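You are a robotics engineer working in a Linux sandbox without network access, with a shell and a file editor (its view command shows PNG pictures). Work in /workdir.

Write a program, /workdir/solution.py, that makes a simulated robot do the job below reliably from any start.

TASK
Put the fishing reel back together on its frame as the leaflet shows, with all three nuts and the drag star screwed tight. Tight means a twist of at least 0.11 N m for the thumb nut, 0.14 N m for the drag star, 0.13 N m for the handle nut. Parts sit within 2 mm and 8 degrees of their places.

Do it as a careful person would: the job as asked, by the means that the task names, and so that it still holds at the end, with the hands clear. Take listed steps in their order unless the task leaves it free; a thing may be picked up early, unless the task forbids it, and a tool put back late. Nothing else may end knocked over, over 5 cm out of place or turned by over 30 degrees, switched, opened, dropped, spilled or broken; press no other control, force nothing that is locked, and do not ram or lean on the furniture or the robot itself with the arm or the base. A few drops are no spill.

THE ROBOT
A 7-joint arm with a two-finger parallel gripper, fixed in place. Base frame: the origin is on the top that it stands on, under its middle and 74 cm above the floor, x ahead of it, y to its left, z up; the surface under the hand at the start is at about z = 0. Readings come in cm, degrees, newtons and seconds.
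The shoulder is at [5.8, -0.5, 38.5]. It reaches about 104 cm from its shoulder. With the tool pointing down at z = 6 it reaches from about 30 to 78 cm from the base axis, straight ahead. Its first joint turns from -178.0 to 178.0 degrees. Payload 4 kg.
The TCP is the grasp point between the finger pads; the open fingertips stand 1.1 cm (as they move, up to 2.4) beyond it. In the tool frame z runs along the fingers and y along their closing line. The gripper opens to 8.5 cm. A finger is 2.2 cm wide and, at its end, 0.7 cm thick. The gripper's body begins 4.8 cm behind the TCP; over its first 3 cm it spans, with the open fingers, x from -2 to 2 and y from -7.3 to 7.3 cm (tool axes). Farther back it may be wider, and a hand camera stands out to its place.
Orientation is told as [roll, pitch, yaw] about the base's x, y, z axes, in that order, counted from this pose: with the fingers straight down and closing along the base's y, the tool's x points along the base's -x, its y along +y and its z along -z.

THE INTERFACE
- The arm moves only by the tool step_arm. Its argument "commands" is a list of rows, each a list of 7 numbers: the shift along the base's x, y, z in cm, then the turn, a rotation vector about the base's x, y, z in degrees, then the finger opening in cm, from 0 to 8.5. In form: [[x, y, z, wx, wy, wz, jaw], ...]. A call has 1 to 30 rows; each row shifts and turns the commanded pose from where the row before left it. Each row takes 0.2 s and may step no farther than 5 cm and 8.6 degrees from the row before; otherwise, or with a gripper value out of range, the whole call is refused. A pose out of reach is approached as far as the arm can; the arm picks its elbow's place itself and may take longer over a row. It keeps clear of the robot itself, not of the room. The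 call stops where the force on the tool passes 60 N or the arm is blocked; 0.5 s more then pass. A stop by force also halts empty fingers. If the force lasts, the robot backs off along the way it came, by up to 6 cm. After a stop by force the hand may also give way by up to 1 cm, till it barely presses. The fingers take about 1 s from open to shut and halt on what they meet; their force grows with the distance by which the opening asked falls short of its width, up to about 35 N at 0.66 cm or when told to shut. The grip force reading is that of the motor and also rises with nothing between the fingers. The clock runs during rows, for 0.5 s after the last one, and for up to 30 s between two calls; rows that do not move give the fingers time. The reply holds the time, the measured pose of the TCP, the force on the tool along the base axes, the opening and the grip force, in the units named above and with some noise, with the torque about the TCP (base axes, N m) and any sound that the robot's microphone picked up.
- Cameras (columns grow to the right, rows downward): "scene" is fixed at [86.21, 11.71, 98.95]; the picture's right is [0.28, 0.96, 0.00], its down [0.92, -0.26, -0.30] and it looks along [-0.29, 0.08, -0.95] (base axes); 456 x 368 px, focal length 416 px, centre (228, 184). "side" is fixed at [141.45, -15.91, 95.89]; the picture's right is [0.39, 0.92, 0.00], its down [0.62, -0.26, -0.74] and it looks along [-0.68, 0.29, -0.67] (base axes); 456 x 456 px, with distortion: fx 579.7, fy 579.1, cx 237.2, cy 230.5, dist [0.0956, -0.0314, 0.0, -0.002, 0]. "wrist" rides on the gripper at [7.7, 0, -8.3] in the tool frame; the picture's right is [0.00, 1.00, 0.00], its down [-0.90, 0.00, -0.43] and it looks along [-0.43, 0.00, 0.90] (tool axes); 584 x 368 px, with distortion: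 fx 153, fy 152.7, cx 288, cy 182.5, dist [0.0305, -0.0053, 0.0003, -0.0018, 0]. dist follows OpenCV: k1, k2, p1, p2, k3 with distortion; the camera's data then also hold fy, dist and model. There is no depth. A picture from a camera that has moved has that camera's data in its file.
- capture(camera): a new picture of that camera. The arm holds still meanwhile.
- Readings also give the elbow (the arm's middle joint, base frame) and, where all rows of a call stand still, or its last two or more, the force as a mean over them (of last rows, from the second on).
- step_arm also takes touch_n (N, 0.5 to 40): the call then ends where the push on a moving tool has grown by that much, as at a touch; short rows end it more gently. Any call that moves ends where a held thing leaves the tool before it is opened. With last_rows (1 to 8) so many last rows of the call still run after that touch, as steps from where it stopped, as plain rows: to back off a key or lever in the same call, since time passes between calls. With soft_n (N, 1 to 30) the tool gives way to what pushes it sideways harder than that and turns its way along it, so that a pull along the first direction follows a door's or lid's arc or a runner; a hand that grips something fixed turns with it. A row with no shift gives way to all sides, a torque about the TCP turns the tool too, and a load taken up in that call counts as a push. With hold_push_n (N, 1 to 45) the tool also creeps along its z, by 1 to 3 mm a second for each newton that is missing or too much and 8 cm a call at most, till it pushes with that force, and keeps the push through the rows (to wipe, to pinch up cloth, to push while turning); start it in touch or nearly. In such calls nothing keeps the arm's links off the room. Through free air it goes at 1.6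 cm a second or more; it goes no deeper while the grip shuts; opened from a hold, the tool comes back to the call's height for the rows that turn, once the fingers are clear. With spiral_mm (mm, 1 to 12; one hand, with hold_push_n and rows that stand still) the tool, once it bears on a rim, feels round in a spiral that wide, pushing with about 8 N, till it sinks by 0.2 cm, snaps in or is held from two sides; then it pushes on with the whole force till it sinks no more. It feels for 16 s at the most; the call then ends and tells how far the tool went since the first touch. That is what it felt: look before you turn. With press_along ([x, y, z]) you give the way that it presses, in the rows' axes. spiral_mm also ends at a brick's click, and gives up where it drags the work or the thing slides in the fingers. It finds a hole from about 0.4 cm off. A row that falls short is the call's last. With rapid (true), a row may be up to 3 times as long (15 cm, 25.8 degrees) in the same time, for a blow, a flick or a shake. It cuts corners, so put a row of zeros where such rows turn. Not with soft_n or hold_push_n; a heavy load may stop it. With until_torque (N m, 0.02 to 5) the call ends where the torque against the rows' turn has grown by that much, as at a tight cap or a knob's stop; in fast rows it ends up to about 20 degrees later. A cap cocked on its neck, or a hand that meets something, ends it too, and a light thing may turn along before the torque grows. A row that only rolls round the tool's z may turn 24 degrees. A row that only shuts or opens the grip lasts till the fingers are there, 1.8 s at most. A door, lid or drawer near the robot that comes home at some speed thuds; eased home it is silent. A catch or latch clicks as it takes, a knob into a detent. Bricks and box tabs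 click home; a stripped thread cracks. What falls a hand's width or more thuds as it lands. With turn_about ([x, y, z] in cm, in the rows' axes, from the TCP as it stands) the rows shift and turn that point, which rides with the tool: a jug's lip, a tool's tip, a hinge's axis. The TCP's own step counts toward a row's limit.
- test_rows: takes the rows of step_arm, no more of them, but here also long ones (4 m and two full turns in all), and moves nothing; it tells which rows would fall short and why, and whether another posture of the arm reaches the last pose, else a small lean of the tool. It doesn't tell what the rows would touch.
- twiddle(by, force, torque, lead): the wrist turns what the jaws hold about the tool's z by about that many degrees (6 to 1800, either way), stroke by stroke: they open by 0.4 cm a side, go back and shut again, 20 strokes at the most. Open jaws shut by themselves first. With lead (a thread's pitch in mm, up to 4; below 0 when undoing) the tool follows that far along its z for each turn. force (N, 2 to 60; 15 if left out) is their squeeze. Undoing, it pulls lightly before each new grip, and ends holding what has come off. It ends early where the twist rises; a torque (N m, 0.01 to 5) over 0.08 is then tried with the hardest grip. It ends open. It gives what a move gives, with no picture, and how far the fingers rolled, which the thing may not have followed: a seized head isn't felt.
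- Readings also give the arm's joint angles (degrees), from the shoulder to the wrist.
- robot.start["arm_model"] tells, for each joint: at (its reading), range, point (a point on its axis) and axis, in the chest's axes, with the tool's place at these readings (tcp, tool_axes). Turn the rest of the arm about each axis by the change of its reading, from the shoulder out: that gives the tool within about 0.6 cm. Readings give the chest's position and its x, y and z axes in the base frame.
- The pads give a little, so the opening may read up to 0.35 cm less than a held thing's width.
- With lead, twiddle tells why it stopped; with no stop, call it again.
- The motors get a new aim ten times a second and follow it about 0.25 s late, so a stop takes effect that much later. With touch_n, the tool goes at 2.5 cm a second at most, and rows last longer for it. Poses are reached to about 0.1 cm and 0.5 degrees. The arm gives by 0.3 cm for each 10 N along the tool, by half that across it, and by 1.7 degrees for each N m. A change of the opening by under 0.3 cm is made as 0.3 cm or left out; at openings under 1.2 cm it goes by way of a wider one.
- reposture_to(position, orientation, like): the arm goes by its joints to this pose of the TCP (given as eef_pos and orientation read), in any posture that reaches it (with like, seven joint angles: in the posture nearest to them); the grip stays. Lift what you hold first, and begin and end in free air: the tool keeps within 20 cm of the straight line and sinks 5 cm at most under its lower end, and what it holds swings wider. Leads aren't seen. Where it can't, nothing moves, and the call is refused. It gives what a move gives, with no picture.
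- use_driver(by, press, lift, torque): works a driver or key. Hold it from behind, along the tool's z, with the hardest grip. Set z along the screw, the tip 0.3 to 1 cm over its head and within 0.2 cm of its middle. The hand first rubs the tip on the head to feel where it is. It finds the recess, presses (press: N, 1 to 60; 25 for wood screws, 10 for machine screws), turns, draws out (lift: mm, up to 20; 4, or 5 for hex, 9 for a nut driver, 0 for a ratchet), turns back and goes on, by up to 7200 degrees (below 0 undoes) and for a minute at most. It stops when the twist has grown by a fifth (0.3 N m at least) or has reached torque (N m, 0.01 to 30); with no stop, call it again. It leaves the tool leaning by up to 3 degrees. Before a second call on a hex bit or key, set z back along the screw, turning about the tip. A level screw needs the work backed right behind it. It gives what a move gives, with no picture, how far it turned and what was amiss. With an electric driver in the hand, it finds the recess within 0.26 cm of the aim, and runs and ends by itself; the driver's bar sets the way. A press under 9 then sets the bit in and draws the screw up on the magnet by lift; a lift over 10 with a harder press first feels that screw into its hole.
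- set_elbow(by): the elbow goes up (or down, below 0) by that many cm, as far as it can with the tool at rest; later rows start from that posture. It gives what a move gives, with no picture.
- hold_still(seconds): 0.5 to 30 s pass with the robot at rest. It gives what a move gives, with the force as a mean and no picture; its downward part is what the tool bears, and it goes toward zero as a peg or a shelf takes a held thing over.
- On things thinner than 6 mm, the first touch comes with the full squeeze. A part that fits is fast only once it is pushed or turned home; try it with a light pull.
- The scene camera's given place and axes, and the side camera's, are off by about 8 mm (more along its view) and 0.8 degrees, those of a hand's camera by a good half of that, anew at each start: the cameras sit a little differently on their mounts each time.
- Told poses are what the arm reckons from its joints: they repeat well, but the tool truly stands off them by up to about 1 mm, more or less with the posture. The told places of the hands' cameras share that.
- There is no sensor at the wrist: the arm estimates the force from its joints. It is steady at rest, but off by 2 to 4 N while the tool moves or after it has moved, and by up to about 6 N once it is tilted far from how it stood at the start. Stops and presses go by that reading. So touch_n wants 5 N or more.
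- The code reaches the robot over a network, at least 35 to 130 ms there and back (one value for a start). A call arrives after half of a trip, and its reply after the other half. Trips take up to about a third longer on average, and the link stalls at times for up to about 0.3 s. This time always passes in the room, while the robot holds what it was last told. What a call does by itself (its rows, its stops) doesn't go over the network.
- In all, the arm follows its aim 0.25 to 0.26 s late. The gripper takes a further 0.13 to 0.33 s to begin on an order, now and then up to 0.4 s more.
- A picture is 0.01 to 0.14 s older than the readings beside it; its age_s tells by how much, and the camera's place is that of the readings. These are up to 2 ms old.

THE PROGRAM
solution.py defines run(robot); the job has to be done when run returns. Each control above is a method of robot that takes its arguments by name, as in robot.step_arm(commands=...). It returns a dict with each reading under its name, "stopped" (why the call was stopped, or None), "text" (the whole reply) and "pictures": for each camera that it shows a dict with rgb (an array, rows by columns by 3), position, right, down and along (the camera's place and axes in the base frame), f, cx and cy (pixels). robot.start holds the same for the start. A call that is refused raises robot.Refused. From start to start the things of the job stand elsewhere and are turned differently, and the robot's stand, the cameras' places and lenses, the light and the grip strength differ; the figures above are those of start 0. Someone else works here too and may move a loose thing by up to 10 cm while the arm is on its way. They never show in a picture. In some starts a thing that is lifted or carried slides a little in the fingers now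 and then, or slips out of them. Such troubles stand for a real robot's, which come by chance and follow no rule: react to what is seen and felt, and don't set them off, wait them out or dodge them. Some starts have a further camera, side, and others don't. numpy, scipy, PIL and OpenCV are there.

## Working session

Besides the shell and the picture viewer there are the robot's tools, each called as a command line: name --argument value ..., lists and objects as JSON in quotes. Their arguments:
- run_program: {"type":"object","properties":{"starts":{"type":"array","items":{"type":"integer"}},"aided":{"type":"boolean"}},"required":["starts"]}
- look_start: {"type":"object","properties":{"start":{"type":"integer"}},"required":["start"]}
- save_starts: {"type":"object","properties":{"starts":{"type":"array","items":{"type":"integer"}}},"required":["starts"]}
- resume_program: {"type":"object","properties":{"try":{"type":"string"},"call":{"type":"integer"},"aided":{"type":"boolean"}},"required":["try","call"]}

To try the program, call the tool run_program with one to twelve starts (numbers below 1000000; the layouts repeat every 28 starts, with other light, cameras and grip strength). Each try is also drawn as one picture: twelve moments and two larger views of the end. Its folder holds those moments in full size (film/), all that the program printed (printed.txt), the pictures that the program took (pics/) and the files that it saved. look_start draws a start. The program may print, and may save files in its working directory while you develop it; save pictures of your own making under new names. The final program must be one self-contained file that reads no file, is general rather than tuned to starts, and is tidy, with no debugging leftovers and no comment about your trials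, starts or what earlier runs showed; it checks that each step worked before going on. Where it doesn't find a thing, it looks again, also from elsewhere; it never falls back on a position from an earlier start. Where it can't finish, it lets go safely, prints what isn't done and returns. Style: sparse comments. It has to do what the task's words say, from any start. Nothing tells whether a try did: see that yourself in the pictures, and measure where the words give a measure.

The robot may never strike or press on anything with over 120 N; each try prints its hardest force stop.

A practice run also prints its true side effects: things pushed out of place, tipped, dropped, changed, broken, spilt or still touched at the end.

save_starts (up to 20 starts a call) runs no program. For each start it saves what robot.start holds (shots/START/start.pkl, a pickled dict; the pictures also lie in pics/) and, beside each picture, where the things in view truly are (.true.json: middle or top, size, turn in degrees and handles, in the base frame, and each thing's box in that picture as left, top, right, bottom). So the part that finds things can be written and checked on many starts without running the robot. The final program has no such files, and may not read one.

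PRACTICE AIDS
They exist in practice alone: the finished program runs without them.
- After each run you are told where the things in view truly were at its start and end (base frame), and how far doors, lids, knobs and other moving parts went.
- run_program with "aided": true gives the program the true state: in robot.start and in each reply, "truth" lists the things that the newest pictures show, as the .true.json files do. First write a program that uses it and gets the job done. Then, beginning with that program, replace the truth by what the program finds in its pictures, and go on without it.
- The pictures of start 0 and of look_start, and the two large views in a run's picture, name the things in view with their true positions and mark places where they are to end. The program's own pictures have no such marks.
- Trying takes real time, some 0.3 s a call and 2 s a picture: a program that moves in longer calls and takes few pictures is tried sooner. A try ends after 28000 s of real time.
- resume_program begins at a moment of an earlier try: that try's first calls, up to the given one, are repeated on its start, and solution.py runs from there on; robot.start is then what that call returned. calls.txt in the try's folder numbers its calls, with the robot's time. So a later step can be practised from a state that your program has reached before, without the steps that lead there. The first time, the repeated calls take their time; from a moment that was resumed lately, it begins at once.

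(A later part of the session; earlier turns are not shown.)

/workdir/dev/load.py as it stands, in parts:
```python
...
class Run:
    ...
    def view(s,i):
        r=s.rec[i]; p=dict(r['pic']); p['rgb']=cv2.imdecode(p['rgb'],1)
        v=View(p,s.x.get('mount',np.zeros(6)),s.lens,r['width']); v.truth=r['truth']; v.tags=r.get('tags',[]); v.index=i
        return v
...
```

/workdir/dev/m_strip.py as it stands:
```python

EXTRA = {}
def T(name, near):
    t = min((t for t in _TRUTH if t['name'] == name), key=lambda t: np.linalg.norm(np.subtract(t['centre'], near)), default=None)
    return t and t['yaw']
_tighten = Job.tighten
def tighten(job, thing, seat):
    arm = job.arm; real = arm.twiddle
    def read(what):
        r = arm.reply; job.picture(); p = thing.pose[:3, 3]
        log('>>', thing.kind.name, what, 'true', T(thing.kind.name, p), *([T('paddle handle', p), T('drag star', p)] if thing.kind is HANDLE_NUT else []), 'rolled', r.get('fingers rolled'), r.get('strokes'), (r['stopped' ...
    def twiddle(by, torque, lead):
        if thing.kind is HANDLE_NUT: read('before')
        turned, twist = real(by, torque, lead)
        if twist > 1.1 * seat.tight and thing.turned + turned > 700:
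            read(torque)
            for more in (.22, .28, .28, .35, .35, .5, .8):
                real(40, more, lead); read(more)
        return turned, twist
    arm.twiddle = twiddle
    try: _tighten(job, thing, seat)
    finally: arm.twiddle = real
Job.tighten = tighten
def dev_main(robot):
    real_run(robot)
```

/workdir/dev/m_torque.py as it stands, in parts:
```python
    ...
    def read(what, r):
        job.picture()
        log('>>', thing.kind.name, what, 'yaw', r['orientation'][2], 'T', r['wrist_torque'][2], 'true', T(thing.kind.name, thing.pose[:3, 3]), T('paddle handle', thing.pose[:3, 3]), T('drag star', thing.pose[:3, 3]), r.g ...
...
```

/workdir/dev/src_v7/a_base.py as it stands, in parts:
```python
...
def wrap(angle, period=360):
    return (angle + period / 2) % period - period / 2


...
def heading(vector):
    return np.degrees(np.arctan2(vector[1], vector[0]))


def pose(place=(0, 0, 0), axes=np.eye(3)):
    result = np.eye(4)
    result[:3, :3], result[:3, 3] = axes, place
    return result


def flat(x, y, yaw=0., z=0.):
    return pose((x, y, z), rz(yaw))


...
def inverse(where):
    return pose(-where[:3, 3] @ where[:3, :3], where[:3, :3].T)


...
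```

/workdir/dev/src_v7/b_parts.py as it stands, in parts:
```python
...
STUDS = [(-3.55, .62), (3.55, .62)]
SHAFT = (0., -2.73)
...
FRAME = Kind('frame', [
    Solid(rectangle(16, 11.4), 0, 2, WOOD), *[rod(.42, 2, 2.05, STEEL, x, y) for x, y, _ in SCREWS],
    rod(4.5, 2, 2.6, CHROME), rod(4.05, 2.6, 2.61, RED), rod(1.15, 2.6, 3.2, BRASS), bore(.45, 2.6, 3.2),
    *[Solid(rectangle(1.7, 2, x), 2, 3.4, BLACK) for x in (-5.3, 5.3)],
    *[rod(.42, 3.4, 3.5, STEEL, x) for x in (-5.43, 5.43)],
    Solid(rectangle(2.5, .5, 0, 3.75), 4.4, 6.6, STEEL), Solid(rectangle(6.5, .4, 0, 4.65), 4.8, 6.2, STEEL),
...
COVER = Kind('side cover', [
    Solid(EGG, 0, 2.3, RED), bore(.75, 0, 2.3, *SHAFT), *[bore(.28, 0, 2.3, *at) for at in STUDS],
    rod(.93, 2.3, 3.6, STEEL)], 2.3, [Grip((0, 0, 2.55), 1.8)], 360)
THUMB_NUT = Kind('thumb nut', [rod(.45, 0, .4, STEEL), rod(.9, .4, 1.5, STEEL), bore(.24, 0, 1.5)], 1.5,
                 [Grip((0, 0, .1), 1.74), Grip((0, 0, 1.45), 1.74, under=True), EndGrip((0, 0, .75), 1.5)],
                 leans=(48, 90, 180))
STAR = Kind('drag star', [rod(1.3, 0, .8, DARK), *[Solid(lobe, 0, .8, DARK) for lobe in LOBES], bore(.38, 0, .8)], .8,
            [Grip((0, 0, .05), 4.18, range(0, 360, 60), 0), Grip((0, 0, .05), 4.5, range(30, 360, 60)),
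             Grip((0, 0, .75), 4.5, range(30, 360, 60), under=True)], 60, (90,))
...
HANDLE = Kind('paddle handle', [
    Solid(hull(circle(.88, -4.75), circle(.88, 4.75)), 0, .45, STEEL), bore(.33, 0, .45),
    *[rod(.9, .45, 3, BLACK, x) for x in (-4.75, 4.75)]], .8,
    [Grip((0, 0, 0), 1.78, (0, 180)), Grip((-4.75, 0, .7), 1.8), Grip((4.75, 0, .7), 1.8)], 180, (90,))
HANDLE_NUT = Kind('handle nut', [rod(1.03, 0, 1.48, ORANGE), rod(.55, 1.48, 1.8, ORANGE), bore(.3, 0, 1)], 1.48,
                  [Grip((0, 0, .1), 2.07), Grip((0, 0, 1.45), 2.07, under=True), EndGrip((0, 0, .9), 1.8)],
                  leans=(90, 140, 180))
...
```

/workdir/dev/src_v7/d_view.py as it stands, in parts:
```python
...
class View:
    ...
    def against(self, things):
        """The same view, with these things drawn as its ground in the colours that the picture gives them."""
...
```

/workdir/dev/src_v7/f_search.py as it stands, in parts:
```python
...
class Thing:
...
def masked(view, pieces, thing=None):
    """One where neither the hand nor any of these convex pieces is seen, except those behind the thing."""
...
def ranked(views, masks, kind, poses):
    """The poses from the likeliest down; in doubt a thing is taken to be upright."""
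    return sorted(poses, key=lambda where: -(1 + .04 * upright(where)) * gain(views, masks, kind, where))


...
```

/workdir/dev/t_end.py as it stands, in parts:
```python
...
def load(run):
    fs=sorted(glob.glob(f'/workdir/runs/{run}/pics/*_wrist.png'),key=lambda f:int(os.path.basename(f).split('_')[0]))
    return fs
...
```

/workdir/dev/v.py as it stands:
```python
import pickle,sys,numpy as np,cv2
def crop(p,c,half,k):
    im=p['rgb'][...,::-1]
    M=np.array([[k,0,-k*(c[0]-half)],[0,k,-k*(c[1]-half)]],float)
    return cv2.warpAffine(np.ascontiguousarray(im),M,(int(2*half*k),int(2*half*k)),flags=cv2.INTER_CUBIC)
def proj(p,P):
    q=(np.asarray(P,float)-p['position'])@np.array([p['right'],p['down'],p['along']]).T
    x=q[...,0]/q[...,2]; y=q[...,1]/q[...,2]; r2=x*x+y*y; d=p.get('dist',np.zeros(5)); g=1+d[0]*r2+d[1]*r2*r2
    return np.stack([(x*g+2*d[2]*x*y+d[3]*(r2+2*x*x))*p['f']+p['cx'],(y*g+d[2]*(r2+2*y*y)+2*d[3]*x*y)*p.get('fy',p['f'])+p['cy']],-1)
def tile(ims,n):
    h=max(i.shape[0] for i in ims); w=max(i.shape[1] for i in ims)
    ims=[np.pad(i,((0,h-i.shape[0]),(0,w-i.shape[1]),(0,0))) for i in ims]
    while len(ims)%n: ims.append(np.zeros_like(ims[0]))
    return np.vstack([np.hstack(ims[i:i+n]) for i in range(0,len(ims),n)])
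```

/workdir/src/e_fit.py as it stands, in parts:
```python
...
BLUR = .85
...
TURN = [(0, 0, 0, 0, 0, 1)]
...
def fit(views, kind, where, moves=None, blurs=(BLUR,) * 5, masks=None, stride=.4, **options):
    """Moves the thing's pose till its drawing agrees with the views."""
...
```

```bash
cd /workdir; grep -E '>>|HANDLE|twiddled' runs/033_start234/log.txt | sed 's/array(//g' | cut -c1-220
```

```text
[1601s #7 p3 r3877] HANDLE [ 0.04 -0.04 -0.15] -11.04 3
[1601s #8 p4 r3880] >> begin handle ([52.2, -2.6, 15.5]), 34.0, 0) nut ([52.1, -2.6, 15.3]), 65.0, 0) star ([52.1, -2.6, 13.5]), -60.0, 0) frame 45.015
[1646s #18 p4 r4073] twiddled handle nut 14.467 -240.0 0.0
[1646s #19 p5 r4074] >> slack handle ([52.1, -2.7, 15.5]), -58.0, 0) nut ([52.1, -2.6, 15.4]), -25.0, 0) star ([52.1, -2.6, 13.5]), -152.0, 0) frame 45.015
[1658s #27 p8 r4092] HANDLE [-0.09 -0.01 -0.1 ] 77.512 3
[1681s #48 p9 r4199] >> cranked handle ([52. , -2.6, 15.5]), -136.0, 0) nut ([52.1, -2.6, 15.4]), -103.0, 0) star ([52.1, -2.6, 13.5]), 129.0, 0) frame 45.015
[1694s #55 p12 r4221] HANDLE [-0.08  0.11 -0.14] -0.873 3
[1694s #56 p13 r4225] >> cranked, gauged handle ([52. , -2.6, 15.5]), -136.0, 0) nut ([52.1, -2.6, 15.4]), -103.0, 0) star ([52.1, -2.6, 13.5]), 129.0, 0) frame 45.015
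[1706s #65 p14 r4239] >> embraced handle ([52. , -2.6, 15.5]), -136.0, 0) nut ([52.1, -2.6, 15.4]), -103.0, 0) star ([52.1, -2.6, 13.5]), 129.0, 0) frame 45.015
[1713s #67 p14 r4267] twiddled handle nut 14.458 30.0 0.0
[1713s #68 p15 r4268] >> step 0 handle ([52. , -2.5, 15.5]), -166.0, 0) nut ([52.1, -2.6, 15.4]), -133.0, 0) star ([52.1, -2.6, 13.5]), 100.0, 0) frame 45.015
[1724s #73 p15 r4311] twiddled handle nut 14.45 30.0 0.0
[1724s #74 p16 r4312] >> step 1 handle ([52.1, -2.5, 15.5]), 164.0, 0) nut ([52.1, -2.6, 15.4]), -163.0, 0) star ([52.1, -2.6, 13.5]), 70.0, 0) frame 45.015
[1731s #76 p16 r4344] twiddled handle nut 14.442 30.0 0.0
[1731s #77 p17 r4345] >> step 2 handle ([52.1, -2.5, 15.5]), 134.0, 0) nut ([52.1, -2.6, 15.3]), 167.0, 0) star ([52.1, -2.6, 13.5]), 40.0, 0) frame 45.015
[1741s #82 p17 r4387] twiddled handle nut 14.433 30.0 0.0
[1741s #83 p18 r4388] >> step 3 handle ([52.2, -2.5, 15.5]), 104.0, 0) nut ([52.1, -2.6, 15.3]), 137.0, 0) star ([52.1, -2.6, 13.5]), 10.0, 0) frame 45.015
[1750s #88 p18 r4427] twiddled handle nut 14.425 30.0 0.0
[1750s #89 p19 r4428] >> step 4 handle ([52.2, -2.5, 15.5]), 74.0, 0) nut ([52.1, -2.6, 15.3]), 107.0, 0) star ([52.1, -2.6, 13.5]), -20.0, 0) frame 45.015
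[1766s #94 p19 r4499] twiddled handle nut 14.422 12.0 0.208
[1766s #95 p20 r4500] >> step 5 handle ([52.2, -2.6, 15.5]), 42.0, 0) nut ([52.1, -2.6, 15.3]), 75.0, 0) star ([52.1, -2.6, 13.5]), -52.0, 0) frame 45.015
[1781s #100 p20 r4564] twiddled handle nut 14.421 2.0 0.208
[1781s #101 p21 r4565] >> step 6 handle ([52.2, -2.6, 15.5]), 39.0, 0) nut ([52.1, -2.6, 15.3]), 72.0, 0) star ([52.1, -2.6, 13.5]), -55.0, 0) frame 45.015
[1793s #103 p21 r4616] twiddled handle nut 14.421 1.0 0.208
[1793s #104 p22 r4617] >> step 7 handle ([52.2, -2.6, 15.5]), 35.0, 0) nut ([52.1, -2.6, 15.3]), 69.0, 0) star ([52.1, -2.6, 13.5]), -60.0, 0) frame 45.015
[1806s #106 p22 r4682] twiddled handle nut 14.421 1.0 0.208
[1806s #107 p23 r4683] >> step 8 handle ([52.2, -2.6, 15.5]), 35.0, 0) nut ([52.1, -2.6, 15.3]), 67.0, 0) star ([52.1, -2.6, 13.5]), -60.0, 0) frame 45.015
[1822s #112 p23 r4733] twiddled handle nut 14.42 1.0 0.325
[1822s #113 p24 r4734] >> nip 0 handle ([52.2, -2.6, 15.5]), 34.0, 0) nut ([52.1, -2.6, 15.3]), 63.0, 0) star ([52.1, -2.6, 13.5]), -60.0, 0) frame 45.015
[1841s #115 p24 r4802] twiddled handle nut 14.42 2.0 0.325
[1841s #116 p25 r4803] >> nip 1 handle ([52.2, -2.6, 15.5]), 34.0, 0) nut ([52.1, -2.6, 15.3]), 60.0, 0) star ([52.1, -2.6, 13.5]), -60.0, 0) frame 45.015
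[1856s #121 p25 r4870] twiddled handle nut 14.419 1.0 0.325
[1856s #122 p26 r4871] >> nip 2 handle ([52.2, -2.6, 15.5]), 34.0, 0) nut ([52.1, -2.6, 15.3]), 56.0, 0) star ([52.1, -2.6, 13.5]), -60.0, 0) frame 45.015
[1871s #130 p29 r4896] HANDLE [ 0.04 -0.04 -0.17] -10.616 3
[1871s #131 p30 r4900] >> tight handle ([52.2, -2.6, 15.5]), 34.0, 0) nut ([52.1, -2.6, 15.3]), 56.0, 0) star ([52.1, -2.6, 13.5]), -60.0, 0) frame 45.015
[1919s #143 p30 r5071] twiddled handle nut 14.486 -240.0 0.0
[1919s #144 p31 r5072] >> slack handle ([52.1, -2.7, 15.5]), -80.0, 0) nut ([52.1, -2.6, 15.4]), -58.0, 0) star ([52.1, -2.6, 13.5]), -175.0, 0) frame 45.015
[1930s #151 p34 r5090] HANDLE [-0.09  0.01 -0.12] 55.369 3
[1950s #168 p35 r5169] >> cranked to +10 handle ([52. , -2.6, 15.5]), -126.0, 0) nut ([52.1, -2.6, 15.4]), -103.0, 0) star ([52.1, -2.6, 13.5]), 139.0, 0) frame 45.015
[1994s #182 p35 r5342] twiddled handle nut 14.448 139.0 0.208
[2011s #187 p35 r5428] twiddled handle nut 14.44 27.0 0.325
[2028s #192 p35 r5504] twiddled handle nut 14.434 21.0 0.325
[2041s #194 p35 r5547] twiddled handle nut 14.434 1.0 0.325
[2053s #201 p38 r5564] HANDLE [ 0.05 -0.04 -0.15] -10.328 3
[2053s #202 p39 r5568] >> tight handle ([52.2, -2.6, 15.5]), 35.0, 0) nut ([52.1, -2.6, 15.3]), 55.0, 0) star ([52.1, -2.6, 13.5]), -60.0, 0) frame 45.015
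```

```bash
cd /workdir; export OMP_NUM_THREADS=1; cat > dev/t_star.py <<'E'
exec(open('/workdir/dev/load.py').read())
def log(*a): pass
for run in sys.argv[1:]:
    R=Run(run); fr=R.x['frame']; text=open(f'/workdir/runs/{run}/log.txt').read()
    hs=[(int(m[1]),float(m[2])) for m in re.finditer(r' p(\d+) r\d+\] HANDLE \[.*?\] (\S+)',text)]
    if not hs: continue
    nut=int(re.search(r' p(\d+) r\d+\] DONE handle nut',text)[1])
    before=[h for h in hs if h[0]<=nut][-1]; after=[h for h in hs if h[0]>nut][0]; out=[]
    for (p,yaw),has in ((before,0),(after,1)):
        vs=[R.view(i) for i in range(p-3,p)]
        h=Thing(HANDLE,fr@flat(*SHAFT,yaw,13.8)); over=h.pieces+(Thing(HANDLE_NUT,fr@pose((*SHAFT,14.4))).pieces if has else [])
        things=[Thing(FRAME,fr),Thing(COVER,fr@pose((0,0,8.9)))]+[Thing(THUMB_NUT,fr@pose((*s,11.3))) for s in STUDS]
        bs=[v.against(things) for v in vs]; ms=[masked(v,over) for v in vs]
        gs=[fit(bs,STAR,fr@flat(*SHAFT,t,13),TURN,(1.5,1.2,1,BLUR,BLUR,BLUR),ms) for t in range(0,60,15)]
        w=ranked(bs,ms,STAR,gs)[0]; out.append(heading((inverse(fr)@w)[:3,0]))
    tw=[(float(m[1]),float(m[2])) for m in re.finditer(r'twiddled drag star \S+ (\S+) (\S+)',text)]
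    print(run,'handle %.1f -> %.1f'%(before[1],after[1]),'star %.1f -> %.1f (%.1f)'%(out[0]%60,out[1]%60,wrap(out[1]-out[0],60)),tw,flush=True)
E
python dev/t_star.py 032_start234 031_start220 030_start212 030_start214 030_start218 032_start228 032_start232 032_start233 032_start235 032_start236 032_start237 032_start238 032_start239 032_start240 032_start221 032_start227; grep 'twiddled drag' -B1 runs/032_start234/log.txt | cut -c1-420
```

```text
032_start234 handle 0.2 -> -11.1 star 15.0 -> 14.4 (-0.6) [(720.0, 0.0), (352.0, 0.224), (2.0, 0.35), (1.0, 0.35), (1.0, 0.35)]
031_start220 handle -0.2 -> -4.5 star 45.0 -> 45.4 (0.4) [(720.0, 0.0), (341.0, 0.224), (2.0, 0.35), (1.0, 0.35), (1.0, 0.35)]
030_start212 handle -0.0 -> -2.2 star 32.5 -> 29.9 (-2.7) [(720.0, 0.0), (332.0, 0.224), (1.0, 0.35), (1.0, 0.35), (2.0, 0.35)]
030_start214 handle -0.4 -> -1.3 star 31.0 -> 30.7 (-0.2) [(720.0, 0.0), (342.0, 0.224), (1.0, 0.35), (1.0, 0.35), (1.0, 0.35)]
030_start218 handle -0.6 -> -1.3 star 30.3 -> 29.9 (-0.4) [(720.0, 0.0), (342.0, 0.224), (1.0, 0.35), (1.0, 0.35), (1.0, 0.35)]
032_start228 handle -0.1 -> -0.8 star 15.3 -> 14.9 (-0.4) [(720.0, 0.0), (352.0, 0.224), (1.0, 0.35), (1.0, 0.35), (0.0, 0.35)]
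032_start232 handle 0.1 -> -0.1 star 30.8 -> 30.8 (0.0) [(720.0, 0.0), (342.0, 0.224), (1.0, 0.35), (1.0, 0.35), (1.0, 0.35)]
032_start233 handle 0.2 -> -0.3 star 31.2 -> 30.2 (-1.0) [(720.0, 0.0), (341.0, 0.224), (1.0, 0.35), (0.0, 0.35), (1.0, 0.35)]
032_start235 handle 0.0 -> 0.1 star 46.9 -> 46.5 (-0.3) [(720.0, 0.0), (352.0, 0.224), (1.0, 0.35), (0.0, 0.35), (0.0, 0.35)]
032_start236 handle -0.1 -> -0.6 star 59.6 -> 59.0 (-0.5) [(720.0, 0.0), (346.0, 0.224), (1.0, 0.35), (1.0, 0.35), (0.0, 0.35)]
032_start237 handle -0.6 -> -0.8 star 33.1 -> 32.6 (-0.4) [(720.0, 0.0), (393.0, 0.224), (2.0, 0.35), (1.0, 0.35), (0.0, 0.35)]
032_start238 handle -0.0 -> -1.5 star 15.6 -> 15.1 (-0.5) [(720.0, 0.0), (322.0, 0.224), (1.0, 0.35), (1.0, 0.35), (1.0, 0.35)]
032_start239 handle -0.2 -> -1.0 star 31.6 -> 30.5 (-1.1) [(720.0, 0.0), (352.0, 0.224), (1.0, 0.35), (1.0, 0.35), (0.0, 0.35)]
032_start240 handle -0.5 -> -1.0 star 30.7 -> 30.8 (0.1) [(720.0, 0.0), (332.0, 0.224), (2.0, 0.35), (2.0, 0.35), (0.0, 0.35)]
032_start221 handle 0.7 -> 0.2 star 1.5 -> 1.0 (-0.5) [(720.0, 0.0), (342.0, 0.224), (2.0, 0.35), (1.0, 0.35), (1.0, 0.35)]
032_start227 handle 0.3 -> 0.1 star 58.5 -> 59.2 (0.7) [(720.0, 0.0), (351.0, 0.224), (1.0, 0.35), (1.0, 0.35), (1.0, 0.35)]
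[1113s #368 p65 r2509]    . twid 0 {'by': 720, 'torque': 0.22400000000000003, 'lead': 1.25} p [52.09, -2.59, 15.63] o [-0.1, 0.4, 0.0] F [-2.0, -1.8, -0.2] w 6.15 g 0.1 q [27, 47, 48, 103, -44, 51, -138] ['mean force: [-1.94, -1.77, -0.2]', 'fingers rolled: 720.0', 'strokes: 5']
[1113s #368 p65 r2509] twiddled drag star 13.15 720.0 0.0
--
[1158s #373 p65 r2634]    . twid 0 {'by': 720, 'torque': 0.22400000000000003, 'lead': 1.25} p [52.08, -2.52, 15.55] o [-0.5, 0.4, 61.9] F [-2.2, -2.2, 0.1] w 6.15 g 0.0 q [18, 42, 32, 104, -31, 43, -88] ['mean force: [-2.08, -2.08, 0.18]', 'fingers rolled: 352.0', 'strokes: 4', 'stopped: the twist at the wrist rose to the torque asked for']
[1158s #373 p65 r2634] twiddled drag star 13.028 352.0 0.224
--
[1173s #376 p65 r2673]    . twid 0 {'by': 40, 'torque': 0.35000000000000003, 'lead': 1.25} p [52.07, -2.61, 15.3] o [0.2, 0.2, 59.4] F [-0.5, -1.5, 0.8] w 6.15 g 0.1 q [18, 43, 33, 103, -32, 44, -89] ['mean force: [-0.39, -1.44, 0.81]', 'fingers rolled: 2.0', 'strokes: 2', 'stopped: the twist at the wrist rose to the torque asked for']
[1173s #376 p65 r2673] twiddled drag star 13.027 2.0 0.35
--
[1189s #381 p65 r2710]    . twid 0 {'by': 40, 'torque': 0.35000000000000003, 'lead': 1.25} p [52.12, -2.52, 15.39] o [0.2, -0.2, 59.5] F [0.7, -1.5, 0.4] w 6.15 g 0.1 q [18, 42, 32, 103, -32, 44, -89] ['mean force: [0.75, -1.17, 0.29]', 'fingers rolled: 1.0', 'strokes: 2', 'stopped: the twist at the wrist rose to the torque asked for']
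[1189s #381 p65 r2710] twiddled drag star 13.027 1.0 0.35
--
[1205s #385 p65 r2747]    . twid 0 {'by': 40, 'torque': 0.35000000000000003, 'lead': 1.25} p [52.14, -2.5, 15.39] o [0.3, -0.3, 59.0] F [-1.4, -2.1, 0.5] w 6.21 g 0.0 q [18, 42, 32, 103, -32, 44, -89] ['mean force: [-1.33, -1.98, 0.46]', 'fingers rolled: 1.0', 'strokes: 2', 'stopped: the twist at the wrist rose to the torque asked for']
[1205s #385 p65 r2747] twiddled drag star 13.026 1.0 0.35
```

```bash
cd /workdir; for f in $(grep -l 'second test' runs/*/log.txt); do echo $f; grep -E '>>|twiddled' $f | cut -c1-170; done; ls runs | cut -c1-3 | uniq -c | tr '\n' ' '; grep -h -E 'HANDLE|SKEW|skew' runs/0[12]*/log.txt | cut -c1-110 | head -60
```

```text
runs/025_start110/log.txt
[1286s #7 p3 r10] >> -8.98 (15.5, -144.0) (15.3, -130.0) (13.5, 59.0) -135.005
[1323s #20 p3 r153] twiddled handle nut 14.478 1880.0 0.0
[1372s #40 p3 r303] twiddled handle nut 14.408 2133.0 0.208
[1380s #48 p6 r314] >> -13.416 (15.5, -149.0) (15.3, -163.0) (13.5, 60.0) -135.005
[1418s #61 p6 r439] twiddled handle nut 14.474 1893.0 0.0
[1466s #87 p6 r577] twiddled handle nut 14.407 2136.0 0.208
[1481s #96 p9 r599] >> 10.675 (15.5, -124.0) (15.3, -162.0) (13.5, 60.0) -135.005
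[1517s #106 p9 r731] twiddled handle nut 14.473 1896.0 0.0
[1559s #125 p9 r878] twiddled handle nut 14.411 2119.0 0.208
[1574s #134 p12 r899] >> 5.638 (15.5, -129.0) (15.3, -160.0) (13.5, 60.0) -135.005
[1608s #142 p12 r1015] twiddled handle nut 14.478 1879.0 0.0
[1650s #161 p12 r1132] twiddled handle nut 14.416 2102.0 0.208
[1665s #163 p12 r1204] twiddled handle nut 14.405 2142.0 0.0
[1673s #165 p12 r1241] twiddled handle nut 14.4 2182.0 0.0
[1686s #167 p12 r1301] twiddled handle nut 14.4 2222.0 0.0
[1699s #175 p15 r1320] >> 2.088 (15.5, -132.0) (15.3, -174.0) (13.5, 59.0) -135.005
[1699s #175 p15 r1320] >> second test
[1734s #182 p15 r1475] twiddled handle nut 14.449 1982.0 0.0
[1743s #189 p18 r1486] >> 2.565 (15.5, -132.0) (15.4, 42.0) (13.5, 59.0) -135.005
[1775s #213 p21 r1579] >> 53.031 (15.5, -82.0) (15.4, 42.0) (13.5, 59.0) -135.005
[1815s #226 p21 r1699] twiddled handle nut 14.4 2205.0 0.208
[1822s #233 p24 r1712] >> 52.821 (15.5, -82.0) (15.3, -172.0) (13.5, 59.0) -135.005
[1858s #244 p24 r1863] twiddled handle nut 14.454 1965.0 0.0
[1906s #271 p24 r2029] twiddled handle nut 14.4 2162.0 0.208
[1916s #279 p27 r2044] >> 34.642 (15.5, -101.0) (15.3, -160.0) (13.5, 60.0) -135.005
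[1951s #289 p27 r2177] twiddled handle nut 14.466 1922.0 0.0
[2000s #318 p27 r2328] twiddled handle nut 14.404 2145.0 0.208
[2013s #327 p30 r2341] >> -0.385 (15.5, -135.0) (15.3, -159.0) (13.5, 60.0) -135.005
[2032s #340 p30 r2379] twiddled handle nut 14.4 2185.0 0.0
[2041s #344 p30 r2407] twiddled handle nut 14.4 2225.0 0.0
[2049s #347 p30 r2432] twiddled handle nut 14.4 2265.0 0.0
[2059s #354 p33 r2446] >> -0.892 (15.5, -136.0) (15.3, -173.0) (13.5, 59.0) -135.005
      1 004       2 005       1 006       1 007       1 008       1 009       1 010       1 011      12 012      12 013      12 014      12 015      12 016      12 017      12 018      12 019       1 020       1 021       1 022       1 023       4 024       1 025      10 026       8 027      12 028       6 029      12 030      12 031      12 032       1 033 [1432s #520 p104 r2898] HANDLE 1.082 0.286
[1350s #452 p82 r2948] HANDLE 0.749 0.356
[1376s #468 p84 r3111] HANDLE 1.086 0.327
[1377s #472 p96 r2989] HANDLE 0.362 0.284
[1328s #442 p91 r2861] HANDLE 0.436 0.292
[1514s #528 p114 r3185] HANDLE 0.701 0.302
[1299s #434 p83 r2896] HANDLE -0.462 0.375
[1360s #451 p84 r2996] HANDLE 0.458 0.32
[1290s #435 p83 r2768] HANDLE -0.005 0.339
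[1358s #473 p92 r2841] HANDLE 0.109 0.299
[1362s #474 p88 r2912] HANDLE -0.368 0.287
[1279s #392 p66 r2573] HANDLE 0.218
[1275s #396 p66 r2566] HANDLE 0.913
[1299s #439 p72 r2595] HANDLE 1.164
[1456s #505 p95 r2729] HANDLE 0.58
[1559s #477 p93 r3129] HANDLE 0.657
[1347s #448 p72 r2655] HANDLE 0.264
[1353s #434 p75 r2772] HANDLE 0.612
[1312s #416 p71 r2648] HANDLE 0.736
[1427s #523 p89 r2781] HANDLE 0.084
[1280s #442 p71 r2620] HANDLE 8.968
[1364s #468 p86 r2618] HANDLE 0.027
[1286s #7 p3 r2606] HANDLE -8.846
[1316s #27 p7 r2667] HANDLE -6.872
[1350s #47 p10 r2755] HANDLE -6.912
[1379s #69 p14 r2824] HANDLE 13.509
[1408s #86 p17 r2902] HANDLE 2.141
[1434s #102 p21 r2952] HANDLE 2.179
[1461s #116 p24 r3029] HANDLE 1.407
[1286s #7 p3 r10] HANDLE -8.98
[1380s #48 p6 r314] HANDLE -13.416
[1481s #96 p9 r599] HANDLE 10.675
[1574s #134 p12 r899] HANDLE 5.638
[1699s #175 p15 r1320] HANDLE 2.088
[1743s #189 p18 r1486] HANDLE 2.565
[1775s #213 p21 r1579] HANDLE 53.031
[1822s #233 p24 r1712] HANDLE 52.821
[1916s #279 p27 r2044] HANDLE 34.642
[2013s #327 p30 r2341] HANDLE -0.385
[2059s #354 p33 r2446] HANDLE -0.892
[1666s #609 p112 r3661] HANDLE 0.263
[1754s #599 p114 r3663] HANDLE -0.334
[1865s #673 p132 r3877] HANDLE -1.189
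[1600s #533 p103 r3793] HANDLE 0.982
[1683s #573 p112 r3685] HANDLE -0.332
```

```bash
cd /workdir; sed -n '/^JAW/,$p' dev/m_strip.py | cut -c1-220; sed -n '/^JAW/,$p' dev/m_torque.py | cut -c1-220; for r in runs/00[4-9]* runs/01[01]* runs/02[0-3]*; do echo == $r $(grep -c . $r/log.txt 2>/dev/null); grep -h -i -E 'crack|strip' $r/log.txt $r/printed.txt 2>/dev/null | cut -c1-200 | head -3; done
```

```text
JAW = 3.1
def T(name, near):
    t = min((t for t in _TRUTH if t['name'] == name), key=lambda t: np.linalg.norm(np.subtract(t['centre'], near)), default=None)
    return t and t['yaw']
def probe(job, thing, steps, side=None, step=2.):
    arm, robot = job.arm, job.robot
    grip = thing.kind.grips[0]; height = .55 * (thing.kind.face - .6) + fingertip(grip.width)
    tool = thing.pose @ pose(UP * height, pointing(90))
    arm.grip(grip.width + 1); job.travel(raised(tool, 5)); arm.settle(raised(tool, 2.5)); arm.touch(tool, 1.); arm.settle(tool)
    def read(what, r):
        job.picture()
        log('>>', thing.kind.name, what, 'yaw', r['orientation'][2], 'T', r['wrist_torque'][2], 'true', T(thing.kind.name, thing.pose[:3, 3]), T('paddle handle', thing.pose[:3, 3]), T('drag star', thing.pose[:3, 3]), r.g
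    read('open', arm.reply)
    for torque in (.06, .09, .13, .13, .17, .21, .21, .26, .26, .32, .4, .5):
        arm.twiddle(90, torque, 1); read(torque, arm.reply)
    arm.move(raised(arm.aim, 5))
def dev_main(robot):
    job = resumed(robot)
    for thing, seat in zip(job.things, SEATS):
        thing.pose, thing.fitted = job.frame @ pose(seat.place), True
    job.things[10].pose = job.things[10].pose @ flat(0, 0, -9)
    job.things[9].pose = flat(*job.things[9].pose[:2, 3], 59, 13)
    probe(job, job.things[11], 22)
    job.withdraw(None)
== runs/004_start25
== runs/005_start13
== runs/005_start19
== runs/006_start19
== runs/007_start19 7
== runs/008_start19 59
== runs/009_start19 62
== runs/010_start19 34
== runs/011_start19 41
== runs/020_start110 115
== runs/021_start110 11
== runs/022_start110 175
== runs/023_start110 41
```

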